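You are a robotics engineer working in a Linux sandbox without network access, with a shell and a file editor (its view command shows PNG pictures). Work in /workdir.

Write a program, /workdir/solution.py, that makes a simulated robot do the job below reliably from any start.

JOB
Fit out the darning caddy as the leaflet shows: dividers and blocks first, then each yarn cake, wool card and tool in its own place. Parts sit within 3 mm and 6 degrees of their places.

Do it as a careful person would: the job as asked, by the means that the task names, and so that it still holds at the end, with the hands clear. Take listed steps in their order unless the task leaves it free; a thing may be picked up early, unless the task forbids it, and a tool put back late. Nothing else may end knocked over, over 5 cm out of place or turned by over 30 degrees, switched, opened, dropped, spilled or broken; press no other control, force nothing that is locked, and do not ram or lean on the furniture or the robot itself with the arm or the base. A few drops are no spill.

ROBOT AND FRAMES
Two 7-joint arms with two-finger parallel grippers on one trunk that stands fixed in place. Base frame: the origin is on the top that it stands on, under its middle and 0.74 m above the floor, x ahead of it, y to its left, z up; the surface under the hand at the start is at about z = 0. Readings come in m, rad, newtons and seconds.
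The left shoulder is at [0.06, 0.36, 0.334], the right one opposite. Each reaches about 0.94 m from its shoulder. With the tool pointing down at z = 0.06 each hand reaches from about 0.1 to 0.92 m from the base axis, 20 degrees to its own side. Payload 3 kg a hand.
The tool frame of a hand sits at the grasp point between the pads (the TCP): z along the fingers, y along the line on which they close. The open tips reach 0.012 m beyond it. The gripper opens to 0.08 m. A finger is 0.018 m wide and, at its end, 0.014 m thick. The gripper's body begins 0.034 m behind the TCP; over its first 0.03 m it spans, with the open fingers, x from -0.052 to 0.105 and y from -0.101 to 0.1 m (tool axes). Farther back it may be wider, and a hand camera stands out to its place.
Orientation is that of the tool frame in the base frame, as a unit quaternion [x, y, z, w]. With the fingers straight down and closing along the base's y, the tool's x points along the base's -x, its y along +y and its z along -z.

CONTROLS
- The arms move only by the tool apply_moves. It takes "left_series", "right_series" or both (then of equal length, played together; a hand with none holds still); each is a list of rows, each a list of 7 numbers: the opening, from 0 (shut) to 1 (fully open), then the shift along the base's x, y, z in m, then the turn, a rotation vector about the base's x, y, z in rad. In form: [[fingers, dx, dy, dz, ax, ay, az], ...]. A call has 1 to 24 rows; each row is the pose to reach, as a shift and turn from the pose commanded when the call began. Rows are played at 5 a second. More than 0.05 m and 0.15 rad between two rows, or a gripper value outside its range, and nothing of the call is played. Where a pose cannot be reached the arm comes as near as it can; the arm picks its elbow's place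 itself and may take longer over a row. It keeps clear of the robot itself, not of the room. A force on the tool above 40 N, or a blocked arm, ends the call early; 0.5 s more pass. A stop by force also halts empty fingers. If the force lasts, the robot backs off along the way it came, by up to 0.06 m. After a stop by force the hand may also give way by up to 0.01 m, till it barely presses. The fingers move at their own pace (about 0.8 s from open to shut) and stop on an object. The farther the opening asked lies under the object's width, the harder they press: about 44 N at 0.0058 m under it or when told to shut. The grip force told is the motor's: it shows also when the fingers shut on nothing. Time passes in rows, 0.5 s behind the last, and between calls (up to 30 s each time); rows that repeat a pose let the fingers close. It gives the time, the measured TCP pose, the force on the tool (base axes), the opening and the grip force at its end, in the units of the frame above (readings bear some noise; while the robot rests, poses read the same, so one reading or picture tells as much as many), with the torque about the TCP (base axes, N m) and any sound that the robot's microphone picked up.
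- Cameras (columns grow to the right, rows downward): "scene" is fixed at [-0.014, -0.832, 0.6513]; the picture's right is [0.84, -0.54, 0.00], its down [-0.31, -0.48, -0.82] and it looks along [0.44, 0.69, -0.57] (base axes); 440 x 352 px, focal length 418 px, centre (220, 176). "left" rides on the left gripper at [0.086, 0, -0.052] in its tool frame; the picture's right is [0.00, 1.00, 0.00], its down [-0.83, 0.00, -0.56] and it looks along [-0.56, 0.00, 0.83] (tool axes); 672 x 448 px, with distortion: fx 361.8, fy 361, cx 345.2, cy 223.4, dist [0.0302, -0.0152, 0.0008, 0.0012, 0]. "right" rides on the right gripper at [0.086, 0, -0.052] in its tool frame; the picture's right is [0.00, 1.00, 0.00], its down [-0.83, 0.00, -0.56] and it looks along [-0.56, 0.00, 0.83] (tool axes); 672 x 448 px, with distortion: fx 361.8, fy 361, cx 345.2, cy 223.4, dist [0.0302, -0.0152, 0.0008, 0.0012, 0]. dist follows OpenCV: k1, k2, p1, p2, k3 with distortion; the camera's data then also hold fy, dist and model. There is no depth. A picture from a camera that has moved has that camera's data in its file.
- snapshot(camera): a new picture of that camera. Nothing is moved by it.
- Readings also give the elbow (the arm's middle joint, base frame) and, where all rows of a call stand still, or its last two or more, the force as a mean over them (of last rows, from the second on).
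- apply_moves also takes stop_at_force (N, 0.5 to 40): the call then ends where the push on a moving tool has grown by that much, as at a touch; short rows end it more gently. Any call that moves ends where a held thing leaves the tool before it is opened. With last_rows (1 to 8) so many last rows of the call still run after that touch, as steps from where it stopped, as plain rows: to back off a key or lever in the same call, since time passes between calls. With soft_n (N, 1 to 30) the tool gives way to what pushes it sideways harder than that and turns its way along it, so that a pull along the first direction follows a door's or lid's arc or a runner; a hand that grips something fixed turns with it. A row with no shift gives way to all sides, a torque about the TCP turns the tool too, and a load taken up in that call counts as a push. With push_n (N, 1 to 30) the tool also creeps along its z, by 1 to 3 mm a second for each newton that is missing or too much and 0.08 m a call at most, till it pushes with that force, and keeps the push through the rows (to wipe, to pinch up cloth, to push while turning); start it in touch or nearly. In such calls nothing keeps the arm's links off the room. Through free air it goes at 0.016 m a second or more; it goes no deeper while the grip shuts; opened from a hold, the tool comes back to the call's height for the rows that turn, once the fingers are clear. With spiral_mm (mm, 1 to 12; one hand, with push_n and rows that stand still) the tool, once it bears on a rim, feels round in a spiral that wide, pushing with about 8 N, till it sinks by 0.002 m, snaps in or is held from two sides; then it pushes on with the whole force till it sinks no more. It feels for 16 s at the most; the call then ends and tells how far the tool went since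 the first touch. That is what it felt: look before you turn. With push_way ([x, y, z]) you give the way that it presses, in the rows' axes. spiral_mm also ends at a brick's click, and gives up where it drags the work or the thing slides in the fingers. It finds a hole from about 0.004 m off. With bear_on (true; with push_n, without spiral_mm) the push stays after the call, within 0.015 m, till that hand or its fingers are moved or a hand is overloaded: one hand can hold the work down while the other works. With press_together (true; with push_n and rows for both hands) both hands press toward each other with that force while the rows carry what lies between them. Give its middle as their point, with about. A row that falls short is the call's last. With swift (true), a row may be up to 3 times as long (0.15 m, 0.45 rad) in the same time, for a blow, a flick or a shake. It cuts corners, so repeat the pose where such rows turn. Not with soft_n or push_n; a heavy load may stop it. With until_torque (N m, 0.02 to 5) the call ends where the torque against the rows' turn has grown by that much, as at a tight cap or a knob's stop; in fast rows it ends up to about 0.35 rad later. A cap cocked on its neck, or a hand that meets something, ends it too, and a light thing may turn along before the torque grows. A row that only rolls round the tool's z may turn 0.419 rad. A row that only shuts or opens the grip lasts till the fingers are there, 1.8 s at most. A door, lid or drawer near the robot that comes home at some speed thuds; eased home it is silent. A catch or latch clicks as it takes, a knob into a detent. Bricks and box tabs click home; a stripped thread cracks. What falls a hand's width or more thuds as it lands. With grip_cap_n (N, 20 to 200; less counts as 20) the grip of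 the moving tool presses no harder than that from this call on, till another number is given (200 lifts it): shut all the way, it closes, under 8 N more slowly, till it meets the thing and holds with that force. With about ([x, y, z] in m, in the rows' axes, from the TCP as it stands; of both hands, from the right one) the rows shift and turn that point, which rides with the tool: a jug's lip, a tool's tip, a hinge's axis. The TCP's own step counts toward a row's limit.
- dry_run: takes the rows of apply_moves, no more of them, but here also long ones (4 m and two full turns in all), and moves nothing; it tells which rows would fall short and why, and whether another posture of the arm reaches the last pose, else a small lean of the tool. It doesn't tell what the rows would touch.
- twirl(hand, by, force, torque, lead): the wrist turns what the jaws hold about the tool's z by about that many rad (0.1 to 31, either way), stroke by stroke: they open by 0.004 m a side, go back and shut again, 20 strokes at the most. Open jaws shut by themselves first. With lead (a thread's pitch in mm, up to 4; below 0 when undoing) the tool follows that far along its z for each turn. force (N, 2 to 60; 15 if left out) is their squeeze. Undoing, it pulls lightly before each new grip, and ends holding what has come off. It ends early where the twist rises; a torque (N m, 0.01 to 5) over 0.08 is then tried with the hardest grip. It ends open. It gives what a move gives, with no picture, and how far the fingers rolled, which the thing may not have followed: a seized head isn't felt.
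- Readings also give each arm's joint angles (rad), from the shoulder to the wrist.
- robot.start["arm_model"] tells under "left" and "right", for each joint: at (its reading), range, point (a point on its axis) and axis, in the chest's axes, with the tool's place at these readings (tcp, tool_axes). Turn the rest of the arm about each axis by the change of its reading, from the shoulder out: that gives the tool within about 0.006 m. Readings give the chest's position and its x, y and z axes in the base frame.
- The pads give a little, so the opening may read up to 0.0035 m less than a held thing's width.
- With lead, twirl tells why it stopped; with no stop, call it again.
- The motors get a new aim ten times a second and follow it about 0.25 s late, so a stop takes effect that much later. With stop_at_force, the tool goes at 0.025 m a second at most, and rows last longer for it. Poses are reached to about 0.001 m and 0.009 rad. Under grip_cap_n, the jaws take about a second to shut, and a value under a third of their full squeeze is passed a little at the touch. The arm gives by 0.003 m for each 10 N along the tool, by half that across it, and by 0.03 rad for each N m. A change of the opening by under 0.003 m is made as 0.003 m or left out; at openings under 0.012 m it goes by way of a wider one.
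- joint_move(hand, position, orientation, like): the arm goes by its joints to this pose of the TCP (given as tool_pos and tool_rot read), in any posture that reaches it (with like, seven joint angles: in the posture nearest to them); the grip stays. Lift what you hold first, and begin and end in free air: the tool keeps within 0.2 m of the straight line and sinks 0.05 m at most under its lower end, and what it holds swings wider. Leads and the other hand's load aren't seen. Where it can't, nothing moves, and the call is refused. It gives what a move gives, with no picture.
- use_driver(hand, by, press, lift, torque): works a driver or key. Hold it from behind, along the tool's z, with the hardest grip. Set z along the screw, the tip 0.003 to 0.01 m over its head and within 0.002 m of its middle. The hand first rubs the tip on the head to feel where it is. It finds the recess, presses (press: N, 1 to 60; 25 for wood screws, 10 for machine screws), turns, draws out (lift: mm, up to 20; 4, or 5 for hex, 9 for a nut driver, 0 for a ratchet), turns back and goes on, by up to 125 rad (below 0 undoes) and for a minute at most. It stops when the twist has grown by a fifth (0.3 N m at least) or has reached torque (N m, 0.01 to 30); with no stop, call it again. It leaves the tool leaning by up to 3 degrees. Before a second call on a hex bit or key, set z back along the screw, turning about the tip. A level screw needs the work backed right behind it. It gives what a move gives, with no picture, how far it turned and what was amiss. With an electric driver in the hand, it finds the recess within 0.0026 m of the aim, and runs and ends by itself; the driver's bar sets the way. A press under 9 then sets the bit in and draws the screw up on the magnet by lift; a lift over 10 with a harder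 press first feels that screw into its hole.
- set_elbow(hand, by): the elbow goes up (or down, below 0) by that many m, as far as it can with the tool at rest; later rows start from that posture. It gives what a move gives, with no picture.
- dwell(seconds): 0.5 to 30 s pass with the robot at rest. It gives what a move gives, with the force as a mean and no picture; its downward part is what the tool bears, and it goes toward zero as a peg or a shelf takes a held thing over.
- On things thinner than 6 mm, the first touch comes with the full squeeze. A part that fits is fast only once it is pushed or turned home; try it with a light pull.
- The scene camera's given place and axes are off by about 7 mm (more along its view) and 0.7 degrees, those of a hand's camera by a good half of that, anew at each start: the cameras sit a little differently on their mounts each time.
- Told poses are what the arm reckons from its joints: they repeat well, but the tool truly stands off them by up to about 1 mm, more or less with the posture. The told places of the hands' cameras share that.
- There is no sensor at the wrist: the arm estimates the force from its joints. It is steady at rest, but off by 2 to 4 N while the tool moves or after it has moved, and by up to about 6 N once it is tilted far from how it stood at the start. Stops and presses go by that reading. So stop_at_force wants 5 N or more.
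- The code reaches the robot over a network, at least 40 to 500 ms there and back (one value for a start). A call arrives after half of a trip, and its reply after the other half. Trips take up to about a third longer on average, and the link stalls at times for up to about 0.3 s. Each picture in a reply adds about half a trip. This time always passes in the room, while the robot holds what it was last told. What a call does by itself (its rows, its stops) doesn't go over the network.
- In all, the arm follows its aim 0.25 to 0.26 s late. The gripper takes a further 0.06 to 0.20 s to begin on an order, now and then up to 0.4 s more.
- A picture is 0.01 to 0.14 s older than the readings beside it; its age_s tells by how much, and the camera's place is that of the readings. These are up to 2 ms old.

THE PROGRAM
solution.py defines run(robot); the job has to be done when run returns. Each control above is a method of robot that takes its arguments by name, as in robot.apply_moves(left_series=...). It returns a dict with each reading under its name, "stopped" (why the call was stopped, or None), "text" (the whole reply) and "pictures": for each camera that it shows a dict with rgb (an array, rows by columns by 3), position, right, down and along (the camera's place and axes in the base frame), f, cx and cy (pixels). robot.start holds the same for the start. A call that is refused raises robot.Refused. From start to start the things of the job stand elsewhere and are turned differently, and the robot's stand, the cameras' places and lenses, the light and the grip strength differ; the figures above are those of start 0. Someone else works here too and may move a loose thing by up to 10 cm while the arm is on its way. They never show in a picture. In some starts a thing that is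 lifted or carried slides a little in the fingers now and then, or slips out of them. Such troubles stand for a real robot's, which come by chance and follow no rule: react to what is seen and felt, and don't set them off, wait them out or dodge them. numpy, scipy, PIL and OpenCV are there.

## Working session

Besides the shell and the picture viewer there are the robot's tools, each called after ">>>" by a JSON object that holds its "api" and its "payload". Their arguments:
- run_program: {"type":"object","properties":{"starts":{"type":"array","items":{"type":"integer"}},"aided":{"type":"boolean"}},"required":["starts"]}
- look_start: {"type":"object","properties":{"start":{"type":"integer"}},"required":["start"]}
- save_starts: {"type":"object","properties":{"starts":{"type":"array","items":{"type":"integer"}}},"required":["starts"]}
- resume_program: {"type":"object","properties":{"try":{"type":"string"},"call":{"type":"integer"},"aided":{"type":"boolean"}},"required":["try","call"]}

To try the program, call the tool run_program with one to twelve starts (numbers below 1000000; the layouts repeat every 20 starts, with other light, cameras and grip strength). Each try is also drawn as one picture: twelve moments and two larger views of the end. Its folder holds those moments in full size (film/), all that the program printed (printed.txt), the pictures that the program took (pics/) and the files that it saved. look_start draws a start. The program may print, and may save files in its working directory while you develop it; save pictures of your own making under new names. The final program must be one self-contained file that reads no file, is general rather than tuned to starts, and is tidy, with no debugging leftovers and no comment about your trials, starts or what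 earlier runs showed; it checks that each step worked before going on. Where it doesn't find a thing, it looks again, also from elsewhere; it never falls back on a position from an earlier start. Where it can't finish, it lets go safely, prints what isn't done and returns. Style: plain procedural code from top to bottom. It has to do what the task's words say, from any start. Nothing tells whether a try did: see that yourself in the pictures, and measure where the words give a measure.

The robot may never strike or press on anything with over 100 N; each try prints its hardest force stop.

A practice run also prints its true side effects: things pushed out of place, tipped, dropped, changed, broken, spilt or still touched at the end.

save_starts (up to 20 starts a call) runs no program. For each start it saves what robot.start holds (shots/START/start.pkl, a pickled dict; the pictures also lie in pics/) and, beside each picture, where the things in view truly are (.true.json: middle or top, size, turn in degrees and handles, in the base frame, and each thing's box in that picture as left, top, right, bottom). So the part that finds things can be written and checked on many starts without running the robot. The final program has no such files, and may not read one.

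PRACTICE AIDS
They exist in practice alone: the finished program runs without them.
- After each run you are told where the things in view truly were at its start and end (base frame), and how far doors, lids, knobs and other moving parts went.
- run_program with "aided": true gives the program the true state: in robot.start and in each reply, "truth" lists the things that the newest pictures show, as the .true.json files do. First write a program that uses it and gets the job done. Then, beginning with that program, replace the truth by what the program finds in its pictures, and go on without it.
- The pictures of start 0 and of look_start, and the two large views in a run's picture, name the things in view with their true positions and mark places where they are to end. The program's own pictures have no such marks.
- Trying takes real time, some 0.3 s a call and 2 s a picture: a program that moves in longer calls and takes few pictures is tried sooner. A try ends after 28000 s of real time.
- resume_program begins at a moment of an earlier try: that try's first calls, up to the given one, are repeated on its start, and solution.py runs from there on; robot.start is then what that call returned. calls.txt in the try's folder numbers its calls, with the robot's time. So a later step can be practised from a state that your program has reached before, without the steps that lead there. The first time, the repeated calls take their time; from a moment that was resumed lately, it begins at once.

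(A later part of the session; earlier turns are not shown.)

>>> {"api": "run_program", "payload": {"starts": [186,187,188,192,194,197,199,203]}}

```text
start 186: the program ran to its end; ended at 1401 s after 743 calls; force stops 0; side effects: none; picture: runs/048_start186/film.png
truly, at the start (base frame, m): long divider middle [0.328, 0.26, 0.039], turned -90.0 degrees; short divider middle [0.29, 0.26, 0.038], turned -90.0 degrees; short divider middle [0.252, 0.26, 0.038], turned -90.0 degrees; yarn cake middle [0.511, 0.341, 0.033], turned -88.0 degrees; yarn cake middle [0.502, 0.262, 0.033], turned 103.0 degrees; yarn cake middle [0.37, 0.119, 0.033], turned 118.0 degrees; slotted block middle [0.454, 0.074, 0.031], turned 146.0 degrees; drilled block middle [0.45, -0.08, 0.031], turned -90.0 degrees; small darning mushroom middle [0.297, -0.543, 0.042], turned -27.0 degrees; darning wool card middle [0.423, -0.351, 0.044], turned -90.0 degrees; darning wool card middle [0.423, -0.219, 0.044], turned -90.0 degrees; darning wool card middle [0.423, -0.285, 0.044], turned -90.0 degrees; short loom pick middle [0.295, -0.336, 0.058], turned -90.0 degrees; latch hook middle [0.295, -0.292, 0.058], turned -90.0 degrees; needle case middle [0.295, -0.248, 0.05], turned -90.0 degrees; card stand middle [0.425, -0.285, 0.021], turned -90.0 degrees
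truly, at the end (base frame, m): long divider middle [0.305, -0.03, 0.043], turned -90.0 degrees; short divider middle [0.306, -0.001, 0.042], turned -180.0 degrees; short divider middle [0.305, -0.06, 0.042], turned 0.0 degrees; yarn cake middle [0.337, 0.029, 0.041], turned 175.0 degrees; yarn cake middle [0.337, -0.03, 0.041], turned -9.0 degrees; yarn cake middle [0.337, -0.09, 0.041], turned 163.0 degrees; slotted block middle [0.273, 0.029, 0.039], turned 90.0 degrees; drilled block middle [0.273, -0.091, 0.039], turned -90.0 degrees; small darning mushroom middle [0.274, -0.03, 0.059], turned 170.0 degrees; darning wool card middle [0.253, 0.029, 0.072], turned -90.0 degrees; darning wool card middle [0.272, 0.029, 0.072], turned -90.0 degrees; darning wool card middle [0.294, 0.029, 0.072], turned -90.0 degrees; short loom pick middle [0.287, -0.104, 0.08], turned -90.0 degrees; short crochet hook middle [0.259, -0.078, 0.08], turned -90.0 degrees; latch hook middle [0.258, -0.104, 0.08], turned -90.0 degrees; needle case middle [0.286, -0.078, 0.072], turned -90.0 degrees
All parts are in their places.

start 187: the program ran to its end; ended at 1397 s after 708 calls; force stops 0; side effects: none; picture: runs/048_start187/film.png
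truly, at the start (base frame, m): long divider middle [0.328, 0.26, 0.039], turned -90.0 degrees; short divider middle [0.29, 0.26, 0.038], turned -90.0 degrees; short divider middle [0.252, 0.26, 0.038], turned -90.0 degrees; yarn cake middle [0.497, 0.379, 0.033], turned -63.0 degrees; yarn cake middle [0.455, 0.295, 0.033], turned 159.0 degrees; yarn cake middle [0.453, 0.161, 0.033], turned -121.0 degrees; slotted block middle [0.471, 0.084, 0.031], turned -83.0 degrees; drilled block middle [0.433, -0.065, 0.031], turned 89.0 degrees; small darning mushroom middle [0.504, -0.388, 0.051], turned -19.0 degrees; darning wool card middle [0.424, -0.351, 0.044], turned -90.0 degrees; darning wool card middle [0.424, -0.219, 0.044], turned -90.0 degrees; darning wool card middle [0.424, -0.285, 0.044], turned -90.0 degrees; short loom pick middle [0.295, -0.336, 0.058], turned -90.0 degrees; short crochet hook middle [0.295, -0.204, 0.058], turned -90.0 degrees; latch hook middle [0.295, -0.292, 0.058], turned -90.0 degrees; needle case middle [0.295, -0.248, 0.05], turned -90.0 degrees
truly, at the end (base frame, m): long divider middle [0.305, -0.03, 0.043], turned -90.0 degrees; short divider middle [0.305, 0.0, 0.042], turned 180.0 degrees; short divider middle [0.305, -0.059, 0.042], turned -180.0 degrees; yarn cake middle [0.337, 0.03, 0.041], turned -168.0 degrees; yarn cake middle [0.336, -0.03, 0.041], turned 46.0 degrees; yarn cake middle [0.336, -0.09, 0.041], turned -84.0 degrees; slotted block middle [0.273, 0.031, 0.039], turned -90.0 degrees; drilled block middle [0.273, -0.089, 0.039], turned -90.0 degrees; small darning mushroom middle [0.273, -0.03, 0.059], turned 116.0 degrees; darning wool card middle [0.253, 0.031, 0.072], turned -90.0 degrees;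 darning wool card middle [0.274, 0.031, 0.072], turned -90.0 degrees; darning wool card middle [0.292, 0.03, 0.072], turned -90.0 degrees; short loom pick middle [0.288, -0.101, 0.08], turned -90.0 degrees; short crochet hook middle [0.26, -0.076, 0.08], turned -90.0 degrees; latch hook middle [0.259, -0.102, 0.08], turned -90.0 degrees; needle case middle [0.287, -0.076, 0.072], turned -90.0 degrees
All parts are in their places.

start 188: the program ran to its end; ended at 1492 s after 803 calls; force stops 0; side effects: none; picture: runs/048_start188/film.png
truly, at the start (base frame, m): long divider middle [0.378, 0.36, 0.039], turned -90.0 degrees; short divider middle [0.34, 0.36, 0.038], turned -90.0 degrees; short divider middle [0.302, 0.36, 0.038], turned -90.0 degrees; yarn cake middle [0.463, 0.403, 0.033], turned 159.0 degrees; yarn cake middle [0.557, 0.353, 0.033], turned 14.0 degrees; yarn cake middle [0.506, 0.273, 0.033], turned -155.0 degrees; slotted block middle [0.527, 0.136, 0.031], turned -8.0 degrees; drilled block middle [0.508, 0.027, 0.031], turned -143.0 degrees; small darning mushroom middle [0.453, -0.452, 0.017], turned -47.0 degrees; darning wool card middle [0.473, -0.251, 0.044], turned -90.0 degrees; darning wool card middle [0.473, -0.119, 0.044], turned -90.0 degrees; darning wool card middle [0.473, -0.185, 0.044], turned -90.0 degrees; short loom pick middle [0.345, -0.236, 0.058], turned -90.0 degrees; short crochet hook middle [0.345, -0.104, 0.058], turned -90.0 degrees; latch hook middle [0.345, -0.192, 0.058], turned -90.0 degrees; needle case middle [0.345, -0.148, 0.05], turned -90.0 degrees
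truly, at the end (base frame, m): long divider middle [0.355, 0.07, 0.043], turned -90.0 degrees; short divider middle [0.355, 0.04, 0.042], turned -180.0 degrees; short divider middle [0.354, 0.1, 0.042], turned 180.0 degrees; yarn cake middle [0.386, 0.129, 0.041], turned 61.0 degrees; yarn cake middle [0.387, 0.07, 0.041], turned 44.0 degrees; yarn cake middle [0.387, 0.01, 0.041], turned -133.0 degrees; slotted block middle [0.322, 0.13, 0.039], turned -90.0 degrees; drilled block middle [0.324, 0.009, 0.039], turned -90.0 degrees; small darning mushroom middle [0.324, 0.071, 0.059], turned 76.0 degrees; darning wool card middle [0.305, 0.13, 0.072], turned -90.0 degrees; darning wool card middle [0.321, 0.13, 0.072], turned -90.0 degrees; darning wool card middle [0.34, 0.13, 0.072], turned -90.0 degrees; short loom pick middle [0.338, -0.003, 0.08], turned -90.0 degrees; short crochet hook middle [0.31, 0.022, 0.08], turned -89.0 degrees; latch hook middle [0.31, -0.004, 0.08], turned -90.0 degrees; needle case middle [0.338, 0.023, 0.072], turned -90.0 degrees
Trouble with the blue card: neither hand can take the blue card as it lies.
All parts are in their places.

start 192: the program ran to its end; ended at 1588 s after 830 calls; force stops 0; side effects: none; picture: runs/048_start192/film.png
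truly, at the start (base frame, m): long divider middle [0.378, 0.31, 0.039], turned -90.0 degrees; short divider middle [0.34, 0.31, 0.038], turned -90.0 degrees; short divider middle [0.302, 0.31, 0.038], turned -90.0 degrees; yarn cake middle [0.581, 0.337, 0.029], turned 58.0 degrees; yarn cake middle [0.497, 0.42, 0.033], turned -80.0 degrees; yarn cake middle [0.49, 0.146, 0.033], turned -12.0 degrees; slotted block middle [0.5, 0.07, 0.031], turned -90.0 degrees; drilled block middle [0.484, -0.034, 0.031], turned 28.0 degrees; small darning mushroom middle [0.444, -0.406, 0.051], turned -109.0 degrees; darning wool card middle [0.473, -0.301, 0.044], turned -90.0 degrees; darning wool card middle [0.473, -0.169, 0.044], turned -90.0 degrees; darning wool card middle [0.473, -0.235, 0.044], turned -90.0 degrees; short loom pick middle [0.345, -0.286, 0.058], turned -90.0 degrees; short crochet hook middle [0.345, -0.154, 0.058], turned -90.0 degrees; latch hook middle [0.345, -0.242, 0.058], turned -90.0 degrees; needle case middle [0.345, -0.198, 0.05], turned -90.0 degrees
truly, at the end (base frame, m): long divider middle [0.355, 0.02, 0.043], turned -90.0 degrees; short divider middle [0.355, -0.01, 0.042], turned 0.0 degrees; short divider middle [0.355, 0.049, 0.042], turned 180.0 degrees; yarn cake middle [0.386, 0.079, 0.041], turned -39.0 degrees; yarn cake middle [0.387, 0.02, 0.041], turned -57.0 degrees; yarn cake middle [0.387, -0.041, 0.041], turned 26.0 degrees; slotted block middle [0.323, 0.08, 0.039], turned -89.0 degrees; drilled block middle [0.323, -0.04, 0.039], turned -91.0 degrees; small darning mushroom middle [0.324, 0.019, 0.059], turned 28.0 degrees; darning wool card middle [0.303, 0.08, 0.072], turned -89.0 degrees; darning wool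 card middle [0.324, 0.08, 0.072], turned -89.0 degrees; darning wool card middle [0.34, 0.08, 0.072], turned -89.0 degrees; short loom pick middle [0.337, -0.054, 0.08], turned -90.0 degrees; short crochet hook middle [0.31, -0.027, 0.08], turned -90.0 degrees; latch hook middle [0.309, -0.053, 0.08], turned -91.0 degrees; needle case middle [0.337, -0.028, 0.072], turned -90.0 degrees
Trouble with the blue card: the hand has no room to put the blue card in as it holds it.
All parts are in their places.

start 194: the program ran to its end; ended at 2023 s after 939 calls; force stops 0; side effects: none; picture: runs/048_start194/film.png
truly, at the start (base frame, m): long divider middle [0.328, 0.31, 0.039], turned -90.0 degrees; short divider middle [0.29, 0.31, 0.038], turned -90.0 degrees; short divider middle [0.252, 0.31, 0.038], turned -90.0 degrees; yarn cake middle [0.56, 0.344, 0.024], turned -93.0 degrees; yarn cake middle [0.417, 0.415, 0.033], turned -54.0 degrees; yarn cake middle [0.445, 0.212, 0.033], turned 158.0 degrees; slotted block middle [0.467, 0.088, 0.031], turned 25.0 degrees; drilled block middle [0.436, -0.005, 0.031], turned 12.0 degrees; small darning mushroom middle [0.364, -0.454, 0.044], turned -50.0 degrees; darning wool card middle [0.423, -0.301, 0.044], turned -90.0 degrees; darning wool card middle [0.423, -0.169, 0.044], turned -90.0 degrees; darning wool card middle [0.423, -0.235, 0.044], turned -90.0 degrees; short loom pick middle [0.295, -0.286, 0.058], turned -90.0 degrees; short crochet hook middle [0.295, -0.154, 0.058], turned -90.0 degrees; latch hook middle [0.295, -0.242, 0.058], turned -90.0 degrees; needle case middle [0.295, -0.198, 0.05], turned -90.0 degrees
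truly, at the end (base frame, m): long divider middle [0.305, 0.02, 0.043], turned -90.0 degrees; short divider middle [0.306, 0.05, 0.042], turned 180.0 degrees; short divider middle [0.306, -0.01, 0.042], turned 180.0 degrees; yarn cake middle [0.336, 0.08, 0.041], turned -176.0 degrees; yarn cake middle [0.337, 0.02, 0.041], turned 172.0 degrees; yarn cake middle [0.337, -0.04, 0.041], turned -172.0 degrees; slotted block middle [0.273, 0.08, 0.039], turned 90.0 degrees; drilled block middle [0.273, -0.041, 0.039], turned -90.0 degrees; small darning mushroom middle [0.273, 0.02, 0.059], turned 102.0 degrees; darning wool card middle [0.255, 0.08, 0.072], turned -90.0 degrees; darning wool card middle [0.272, 0.079, 0.072], turned -90.0 degrees; darning wool card middle [0.293, 0.08, 0.072], turned -90.0 degrees; short loom pick middle [0.287, -0.054, 0.08], turned -90.0 degrees; short crochet hook middle [0.258, -0.028, 0.08], turned -90.0 degrees; latch hook middle [0.258, -0.054, 0.08], turned -89.0 degrees; needle case middle [0.287, -0.028, 0.072], turned -90.0 degrees
Trouble with the blue card: the blue card is not to be seen in its place.
Trouble with the blue card: the blue card is not where it was.
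Trouble with the blue card: the blue card is not where it was.
All parts are in their places.

start 197: the program ran to its end; ended at 1428 s after 775 calls; force stops 0; side effects: none; picture: runs/048_start197/film.png
truly, at the start (base frame, m): long divider middle [0.328, 0.41, 0.039], turned -90.0 degrees; short divider middle [0.29, 0.41, 0.038], turned -90.0 degrees; short divider middle [0.252, 0.41, 0.038], turned -90.0 degrees; yarn cake middle [0.42, 0.377, 0.033], turned -105.0 degrees; yarn cake middle [0.507, 0.488, 0.033], turned -45.0 degrees; yarn cake middle [0.392, 0.26, 0.033], turned -80.0 degrees; slotted block middle [0.472, 0.2, 0.031], turned -101.0 degrees; drilled block middle [0.448, 0.02, 0.031], turned -138.0 degrees; small darning mushroom middle [0.492, -0.194, 0.051], turned 174.0 degrees; darning wool card middle [0.423, -0.201, 0.044], turned -90.0 degrees; darning wool card middle [0.423, -0.069, 0.044], turned -90.0 degrees; darning wool card middle [0.423, -0.135, 0.044], turned -90.0 degrees; short loom pick middle [0.295, -0.186, 0.058], turned -90.0 degrees; short crochet hook middle [0.295, -0.054, 0.058], turned -90.0 degrees; latch hook middle [0.295, -0.142, 0.058], turned -90.0 degrees; needle case middle [0.295, -0.098, 0.05], turned -90.0 degrees
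truly, at the end (base frame, m): long divider middle [0.305, 0.12, 0.043], turned -90.0 degrees; short divider middle [0.305, 0.15, 0.042], turned -180.0 degrees; short divider middle [0.305, 0.09, 0.042], turned 180.0 degrees; yarn cake middle [0.336, 0.18, 0.041], turned 158.0 degrees; yarn cake middle [0.337, 0.12, 0.041], turned -5.0 degrees; yarn cake middle [0.336, 0.06, 0.041], turned -57.0 degrees; slotted block middle [0.272, 0.181, 0.039], turned -90.0 degrees; drilled block middle [0.273, 0.061, 0.039], turned -90.0 degrees; small darning mushroom middle [0.273, 0.12, 0.059], turned -75.0 degrees; darning wool card middle [0.252, 0.181, 0.072], turned -90.0 degrees; darning wool card middle [0.271, 0.181, 0.072], turned -90.0 degrees; darning wool card middle [0.293, 0.18, 0.072], turned -90.0 degrees; short loom pick middle [0.287, 0.048, 0.08], turned -90.0 degrees; short crochet hook middle [0.26, 0.074, 0.08], turned -90.0 degrees; latch hook middle [0.259, 0.047, 0.08], turned -91.0 degrees; needle case middle [0.287, 0.074, 0.072], turned -90.0 degrees
Trouble with the teal cake: the teal cake is not where it was.
All parts are in their places.

start 199: the program ran to its end; ended at 1430 s after 723 calls; force stops 0; side effects: none; picture: runs/048_start199/film.png
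truly, at the start (base frame, m): long divider middle [0.328, 0.26, 0.039], turned -90.0 degrees; short divider middle [0.29, 0.26, 0.038], turned -90.0 degrees; short divider middle [0.252, 0.26, 0.038], turned -90.0 degrees; yarn cake middle [0.416, 0.309, 0.033], turned 119.0 degrees; yarn cake middle [0.455, 0.41, 0.033], turned 119.0 degrees; yarn cake middle [0.449, 0.116, 0.033], turned 135.0 degrees; slotted block middle [0.438, 0.028, 0.031], turned -70.0 degrees; drilled block middle [0.476, -0.136, 0.031], turned -88.0 degrees; small darning mushroom middle [0.385, -0.479, 0.051], turned 36.0 degrees; darning wool card middle [0.423, -0.351, 0.044], turned -90.0 degrees; darning wool card middle [0.423, -0.219, 0.044], turned -90.0 degrees; darning wool card middle [0.423, -0.285, 0.044], turned -90.0 degrees; short loom pick middle [0.295, -0.336, 0.058], turned -90.0 degrees; short crochet hook middle [0.295, -0.204, 0.058], turned -90.0 degrees; latch hook middle [0.295, -0.292, 0.058], turned -90.0 degrees; needle case middle [0.295, -0.248, 0.05], turned -90.0 degrees
truly, at the end (base frame, m): long divider middle [0.305, -0.03, 0.043], turned -90.0 degrees; short divider middle [0.306, 0.0, 0.042], turned 180.0 degrees; short divider middle [0.306, -0.06, 0.042], turned -180.0 degrees; yarn cake middle [0.337, 0.03, 0.041], turned 28.0 degrees; yarn cake middle [0.337, -0.03, 0.041], turned -16.0 degrees; yarn cake middle [0.338, -0.089, 0.041], turned 172.0 degrees; slotted block middle [0.273, 0.029, 0.039], turned -91.0 degrees; drilled block middle [0.273, -0.09, 0.039], turned -90.0 degrees; small darning mushroom middle [0.273, -0.03, 0.059], turned -176.0 degrees; darning wool card middle [0.256, 0.03, 0.072], turned -91.0 degrees; darning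 wool card middle [0.275, 0.029, 0.072], turned -91.0 degrees; darning wool card middle [0.294, 0.029, 0.072], turned -91.0 degrees; short loom pick middle [0.287, -0.103, 0.08], turned -90.0 degrees; short crochet hook middle [0.259, -0.077, 0.08], turned -90.0 degrees; latch hook middle [0.259, -0.103, 0.08], turned -90.0 degrees; needle case middle [0.286, -0.078, 0.072], turned -90.0 degrees
All parts are in their places.

start 203: the program ran to its end; ended at 1503 s after 814 calls; force stops 0; side effects: none; picture: runs/048_start203/film.png
truly, at the start (base frame, m): long divider middle [0.378, 0.36, 0.039], turned -90.0 degrees; short divider middle [0.34, 0.36, 0.038], turned -90.0 degrees; short divider middle [0.302, 0.36, 0.038], turned -90.0 degrees; yarn cake middle [0.555, 0.321, 0.033], turned 92.0 degrees; yarn cake middle [0.551, 0.444, 0.033], turned 167.0 degrees; yarn cake middle [0.473, 0.22, 0.033], turned 91.0 degrees; slotted block middle [0.511, 0.102, 0.031], turned 164.0 degrees; drilled block middle [0.489, 0.012, 0.031], turned 21.0 degrees; small darning mushroom middle [0.642, -0.204, 0.017], turned 68.0 degrees; darning wool card middle [0.474, -0.251, 0.044], turned -90.0 degrees; darning wool card middle [0.474, -0.119, 0.044], turned -90.0 degrees; darning wool card middle [0.474, -0.185, 0.044], turned -90.0 degrees; short crochet hook middle [0.345, -0.104, 0.058], turned -90.0 degrees; needle case middle [0.345, -0.148, 0.05], turned -90.0 degrees; card stand middle [0.475, -0.185, 0.021], turned -90.0 degrees; tool stand middle [0.345, -0.17, 0.023], turned -90.0 degrees
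truly, at the end (base frame, m): long divider middle [0.355, 0.07, 0.043], turned -90.0 degrees; short divider middle [0.355, 0.04, 0.042], turned 180.0 degrees; short divider middle [0.354, 0.1, 0.042], turned -180.0 degrees; yarn cake middle [0.387, 0.131, 0.041], turned 2.0 degrees; yarn cake middle [0.387, 0.069, 0.041], turned -163.0 degrees; yarn cake middle [0.387, 0.01, 0.041], turned 112.0 degrees; slotted block middle [0.323, 0.13, 0.039], turned -90.0 degrees; drilled block middle [0.322, 0.01, 0.039], turned -90.0 degrees; small darning mushroom middle [0.323, 0.07, 0.059], turned -77.0 degrees; darning wool card middle [0.303, 0.131, 0.072], turned -90.0 degrees; darning wool card middle [0.325, 0.13, 0.072], turned -90.0 degrees; darning wool card middle [0.34, 0.13, 0.072], turned -90.0 degrees; short loom pick middle [0.336, -0.004, 0.08], turned -90.0 degrees; short crochet hook middle [0.309, 0.022, 0.08], turned -90.0 degrees; latch hook middle [0.308, -0.004, 0.08], turned -90.0 degrees; needle case middle [0.337, 0.022, 0.072], turned -91.0 degrees
All parts are in their places.
```

```bash
cd /workdir && ls && wc -l src/*.py && python3 tr.py 048_start188 048_start192 048_start194 048_start197 | cut -c1-400 | tail -150
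```

```text
_all.py
build.py
c1.py
c2.py
cakes.pkl
cal4.pkl
cal4b.pkl
collect.py
drop.py
ds.py
ed.py
exlib.txt
far.py
fin.py
first5.py
j1.py
keep.pkl
late.py
lib.py
lim2.py
m1.py
m2.py
m3.py
m4.py
m5.py
meas.py
mont.py
o1.txt
o2.txt
one.py
pics
runs
shift.py
shots
solution.py
src
src_bak1
src_bak2
src_bak3
src_bak4
src_bak5
start0
sv.py
t1.py
t10.py
t11.py
t12.py
t13.py
t2.py
t3.py
t4.py
t5.py
t6.py
t7.py
t8.py
t9.py
tr.py
v
    93 src/dev.py
   313 src/p1_shapes.py
   576 src/p2_vision.py
   311 src/p3_motion.py
   284 src/p4_survey.py
   624 src/p5_job.py
  2201 total
== 048_start188
70 long divider | L c2.2 p10 53/0.4 33/0.7 33/0.6 33/0.8 33/0.4 27/0.2 -0/0.3
389 mushroom | R c2.0 p55 tilt100.5 REGRASP G[-4.6,-3.0,-0.3][-1.0,2.8,0.4]s0.35 <mushroom True [399.6 -323.8 9.0 yaw 2.3 tilt 0.0] 0.70> 424 800s NOTE confirm mushroom True [400.0, -324.0, 51.0] tilt 0  R c1.0 p10 <caddy True [352.1 69.6 9.0 yaw 0.1 tilt 0.1] 0.71> 55/3.7 25/0.6 19/0.8 1/0.9
544 blue card | R c4.4 d12 <caddy True [352.4 79.8 9.1 yaw 0.0 tilt 0.0] 0.52> 44/1.6 23/0.4 16/0.2 -13/9.0 
   !576 neither hand can take the blue card as it lies.
   <blue card True [304.6 133.4 13.1 yaw -88.9 tilt 1.1] 0.70> <blue card True [301.6 130.6 41.1 yaw 90.2 tilt 5.9] 0.81> 621 1132s NOTE confirm blue card True [305.0, 131.0, 72.0] tilt 6  621 1132s NOTE again blue card True [305.0, 131.0, 72.0] tilt 6 
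621 latch hook | L c0.8 <caddy True [354.7 70.5 9.0 yaw 0.1 tilt 0.0] 0.72> 47/1.2 28/0.2 24/0.6 1/0.3
657 crochet hook | 657 1216s NOTE both [[0.8, 0.0, 0.2], [0.6, 0.4, 0.1]] R c0.6 48/2.6 28/1.5 29/1.2 30/0.3 23/1.1 1/0.6
706 loom pick | L c1.4 <caddy True [380.7 44.5 9.0 yaw 90.0 tilt 0.0] 0.60> 46/0.9 29/0.6 29/2.1 28/0.6 29/0.3 23/0.2 -0/0.5
756 needle case | R c1.3 47/0.6 29/1.1 29/0.2 23/0.2 -0/0.2 799 1476s NOTE both [[0.5, 0.4, 0.0], [0.6, 0.1, 0.4]] 
   !803 All parts are in their places.
   803 1492s END cpu 414 MB 298
== 048_start192
286 teal cake | 286 513s NOTE both [[1.0, 0.3, -0.4], [0.8, 0.1, 0.1]] L c0.9 56/1.1 24/0.5 20/0.7 0/0.2
363 yellow cake | L c0.9 tilt18.7 44/0.3 25/0.4 19/0.3 1/0.4
401 mushroom | 401 772s NOTE both [[0.8, 0.1, -0.1], [1.5, 0.1, -1.1]] R c0.3 56/3.8 24/0.7 18/0.6 1/0.6
518 blue card | R c4.2 d12 <caddy False  > 44/1.6 24/0.7 23/0.8 24/0.9 22/0.2 25/2.4 W 25/2.4 W 25/2.3 39/1.9 
   !584 the hand has no room to put the blue card in as it holds it.
   <blue card True [471.6 -300.5 13.1 yaw -90.6 tilt 0.6] 0.78> <blue card True [472.0 -299.3 13.3 yaw -90.4 tilt 1.1] 0.85> 623 1169s NOTE confirm blue card True [471.0, -300.0, 44.0] tilt 1  623 1169s NOTE again blue card True [471.0, -300.0, 44.0] tilt 1  R c5.2 d12 44/2.3 23/0.6 18/0.5 -2/2.4
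736 loom pick | R c1.6 p20 47/0.4 29/1.1 28/0.9 28/0.5 29/0.3 23/0.4 1/0.2
786 needle case | L c1.6 <caddy True [248.8 -21.2 8.9 yaw -86.9 tilt 0.1] 0.23> 46/0.4 29/0.3 23/0.4 -0/0.5 825 1567s NOTE both [[2.0, 0.2, -1.0], [0.5, 0.2, -0.1]] 
   !830 All parts are in their places.
   830 1588s END cpu 352 MB 312
== 048_start194
360 yellow cake | L c2.7 p75 tilt90.1 REGRASP <yellow cake True [468.3 345.3 9.1 yaw -96.1 tilt 0.0] 0.81> 395 800s NOTE confirm yellow cake True [468.0, 345.0, 33.0] tilt 0  395 800s NOTE both [[1.4, -0.8, -1.4], [-0.4, -0.5, -0.4]] L c1.8 44/0.3 25/0.7 19/0.5 1/0.8
435 mushroom | R c0.6 tilt23.4 G[-0.3,-4.2,-1.7][-0.8,0.5,-0.0]s0.59 53/4.2 25/0.6 18/0.8 1/1.2
474 green card | R c0.4 <caddy True [303.5 20.0 9.0 yaw -0.0 tilt 0.0] 0.73> 44/1.5 23/0.2 17/0.4 -2/1.1
550 blue card | R c5.7 p20 d14 <caddy True [303.8 19.6 9.2 yaw -0.1 tilt 0.0] 0.67> 43/2.0 23/0.5 17/1.1 -0/0.6(s0.14) 
   !590 the blue card is not to be seen in its place.
   <blue card True [248.3 84.8 12.8 yaw -87.7 tilt 0.8] 0.33> <blue card True [244.0 72.4 16.4 yaw 94.7 tilt 20.4] 0.65> <blue card True [253.1 79.2 41.4 yaw 89.5 tilt 3.2] 0.79> 633 1270s NOTE confirm blue card True [255.0, 79.0, 72.0] tilt 177  633 1270s NOTE again blue card True [255.0, 79.0, 72.0] tilt 177  L c4.7 p165 tilt176.8 REGRASP STILL?0.19 
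   !638 the blue card is not where it was.
   <blue card True [249.2 86.0 12.9 yaw -90.5 tilt 1.5] 0.26> <blue card True [244.1 74.0 16.1 yaw 97.3 tilt 20.0] 0.40> <blue card True [242.2 77.3 14.5 yaw 94.2 tilt 16.6] 0.48> <blue card False  > <blue card False  > <blue card False  > <blue card False  > <blue card True [253.0 79.4 41.4 yaw 89.5 tilt 3.2] 0.80> 727 1525s NOTE confirm blue card True [255.0, 79.0, 72.0] tilt 177  727 1525s NOTE
   !733 the blue card is not where it was.
   <blue card True [249.8 85.3 12.7 yaw -90.1 tilt 0.1] 0.25> <blue card True [248.9 83.3 9.0 yaw 91.8 tilt 0.0] 0.60> <blue card True [253.0 79.4 41.2 yaw 89.5 tilt 3.1] 0.78> 776 1674s NOTE confirm blue card True [255.0, 79.0, 72.0] tilt 3  776 1674s NOTE again blue card True [255.0, 79.0, 72.0] tilt 3 
776 latch hook | L c1.2 <caddy True [305.1 19.8 9.3 yaw -0.1 tilt 0.0] 0.62> 47/0.2 29/0.3 24/0.8 2/0.7
812 crochet hook | 812 1759s NOTE both [[1.3, 0.1, -0.1], [1.1, 0.2, -0.4]] L c1.1 <caddy True [305.2 20.0 9.3 yaw -0.2 tilt 0.1] 0.65> 47/0.8 28/0.1 23/0.1 1/0.4
855 loom pick | L c1.8 <caddy True [330.9 -6.1 8.9 yaw 89.7 tilt 0.0] 0.49> 47/0.8 28/0.3 24/1.3 0/0.6
893 needle case | L c1.6 <caddy True [305.3 20.1 9.3 yaw -0.2 tilt 0.0] 0.59> 47/0.4 29/0.9 29/0.2 23/0.8 -1/0.5 935 2004s NOTE both [[0.6, 0.0, 0.5], [1.0, 0.1, -0.5]] 
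   !939 All parts are in their places.
   939 2023s END cpu 909 MB 315
== 048_start197
57 long divider | L c2.8 p30 53/0.7 33/1.1 33/0.7 33/0.7 33/0.5 27/0.5 -0/0.8
190 slotted block | 190 319s NOTE both [[0.8, 0.2, 0.2], [0.7, 0.7, 0.3]] R c2.6 72/1.4 53/0.3 47/0.5 0/0.6
233 drilled block | 233 395s NOTE both [[1.4, 0.1, -0.9], [0.7, 0.5, 0.5]] R c1.2 71/2.3 52/0.5 46/0.6 0/0.6
276 teal cake | L c1.1 STILL?0.06 
   !283 the teal cake is not where it was.
   <teal cake True [497.6 502.9 9.0 yaw 154.5 tilt 0.0] 0.85> <teal cake True [498.2 502.5 9.2 yaw -90.1 tilt 0.0] 0.81> 323 572s NOTE confirm teal cake True [498.0, 503.0, 33.0] tilt 0  323 572s NOTE again teal cake True [498.0, 503.0, 33.0] tilt 0  L c1.1 56/0.5 26/0.7 20/0.6 0/0.5
550 blue card | R c4.6 d12 <caddy True [303.2 131.2 9.0 yaw -0.1 tilt 0.1] 0.50> 43/2.2 23/0.2 17/0.6 -0/0.9
588 latch hook | 588 1072s NOTE both [[0.7, -0.2, -0.5], [0.8, 0.3, 0.4]] L c0.7 <caddy True [304.7 119.8 8.8 yaw 0.1 tilt 0.0] 0.72> 47/1.0 28/0.7 29/0.3 24/0.3 2/0.4
633 crochet hook | R c0.7 48/2.4 30/0.8 30/0.7 29/1.0 29/0.4 23/2.0 1/0.8
683 loom pick | L c1.2 <caddy True [320.4 93.6 8.9 yaw 89.8 tilt 0.1] 0.41> 47/0.5 28/0.2 23/0.2 -0/0.4
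721 needle case | L c1.3 <caddy False  > 47/0.8 29/0.5 29/0.6 29/0.5 29/0.5 23/0.5 -1/0.1 771 1411s NOTE both [[1.0, -0.2, -0.1], [1.1, 0.3, -0.5]] 
   !775 All parts are in their places.
   775 1428s END cpu 340 MB 279
```

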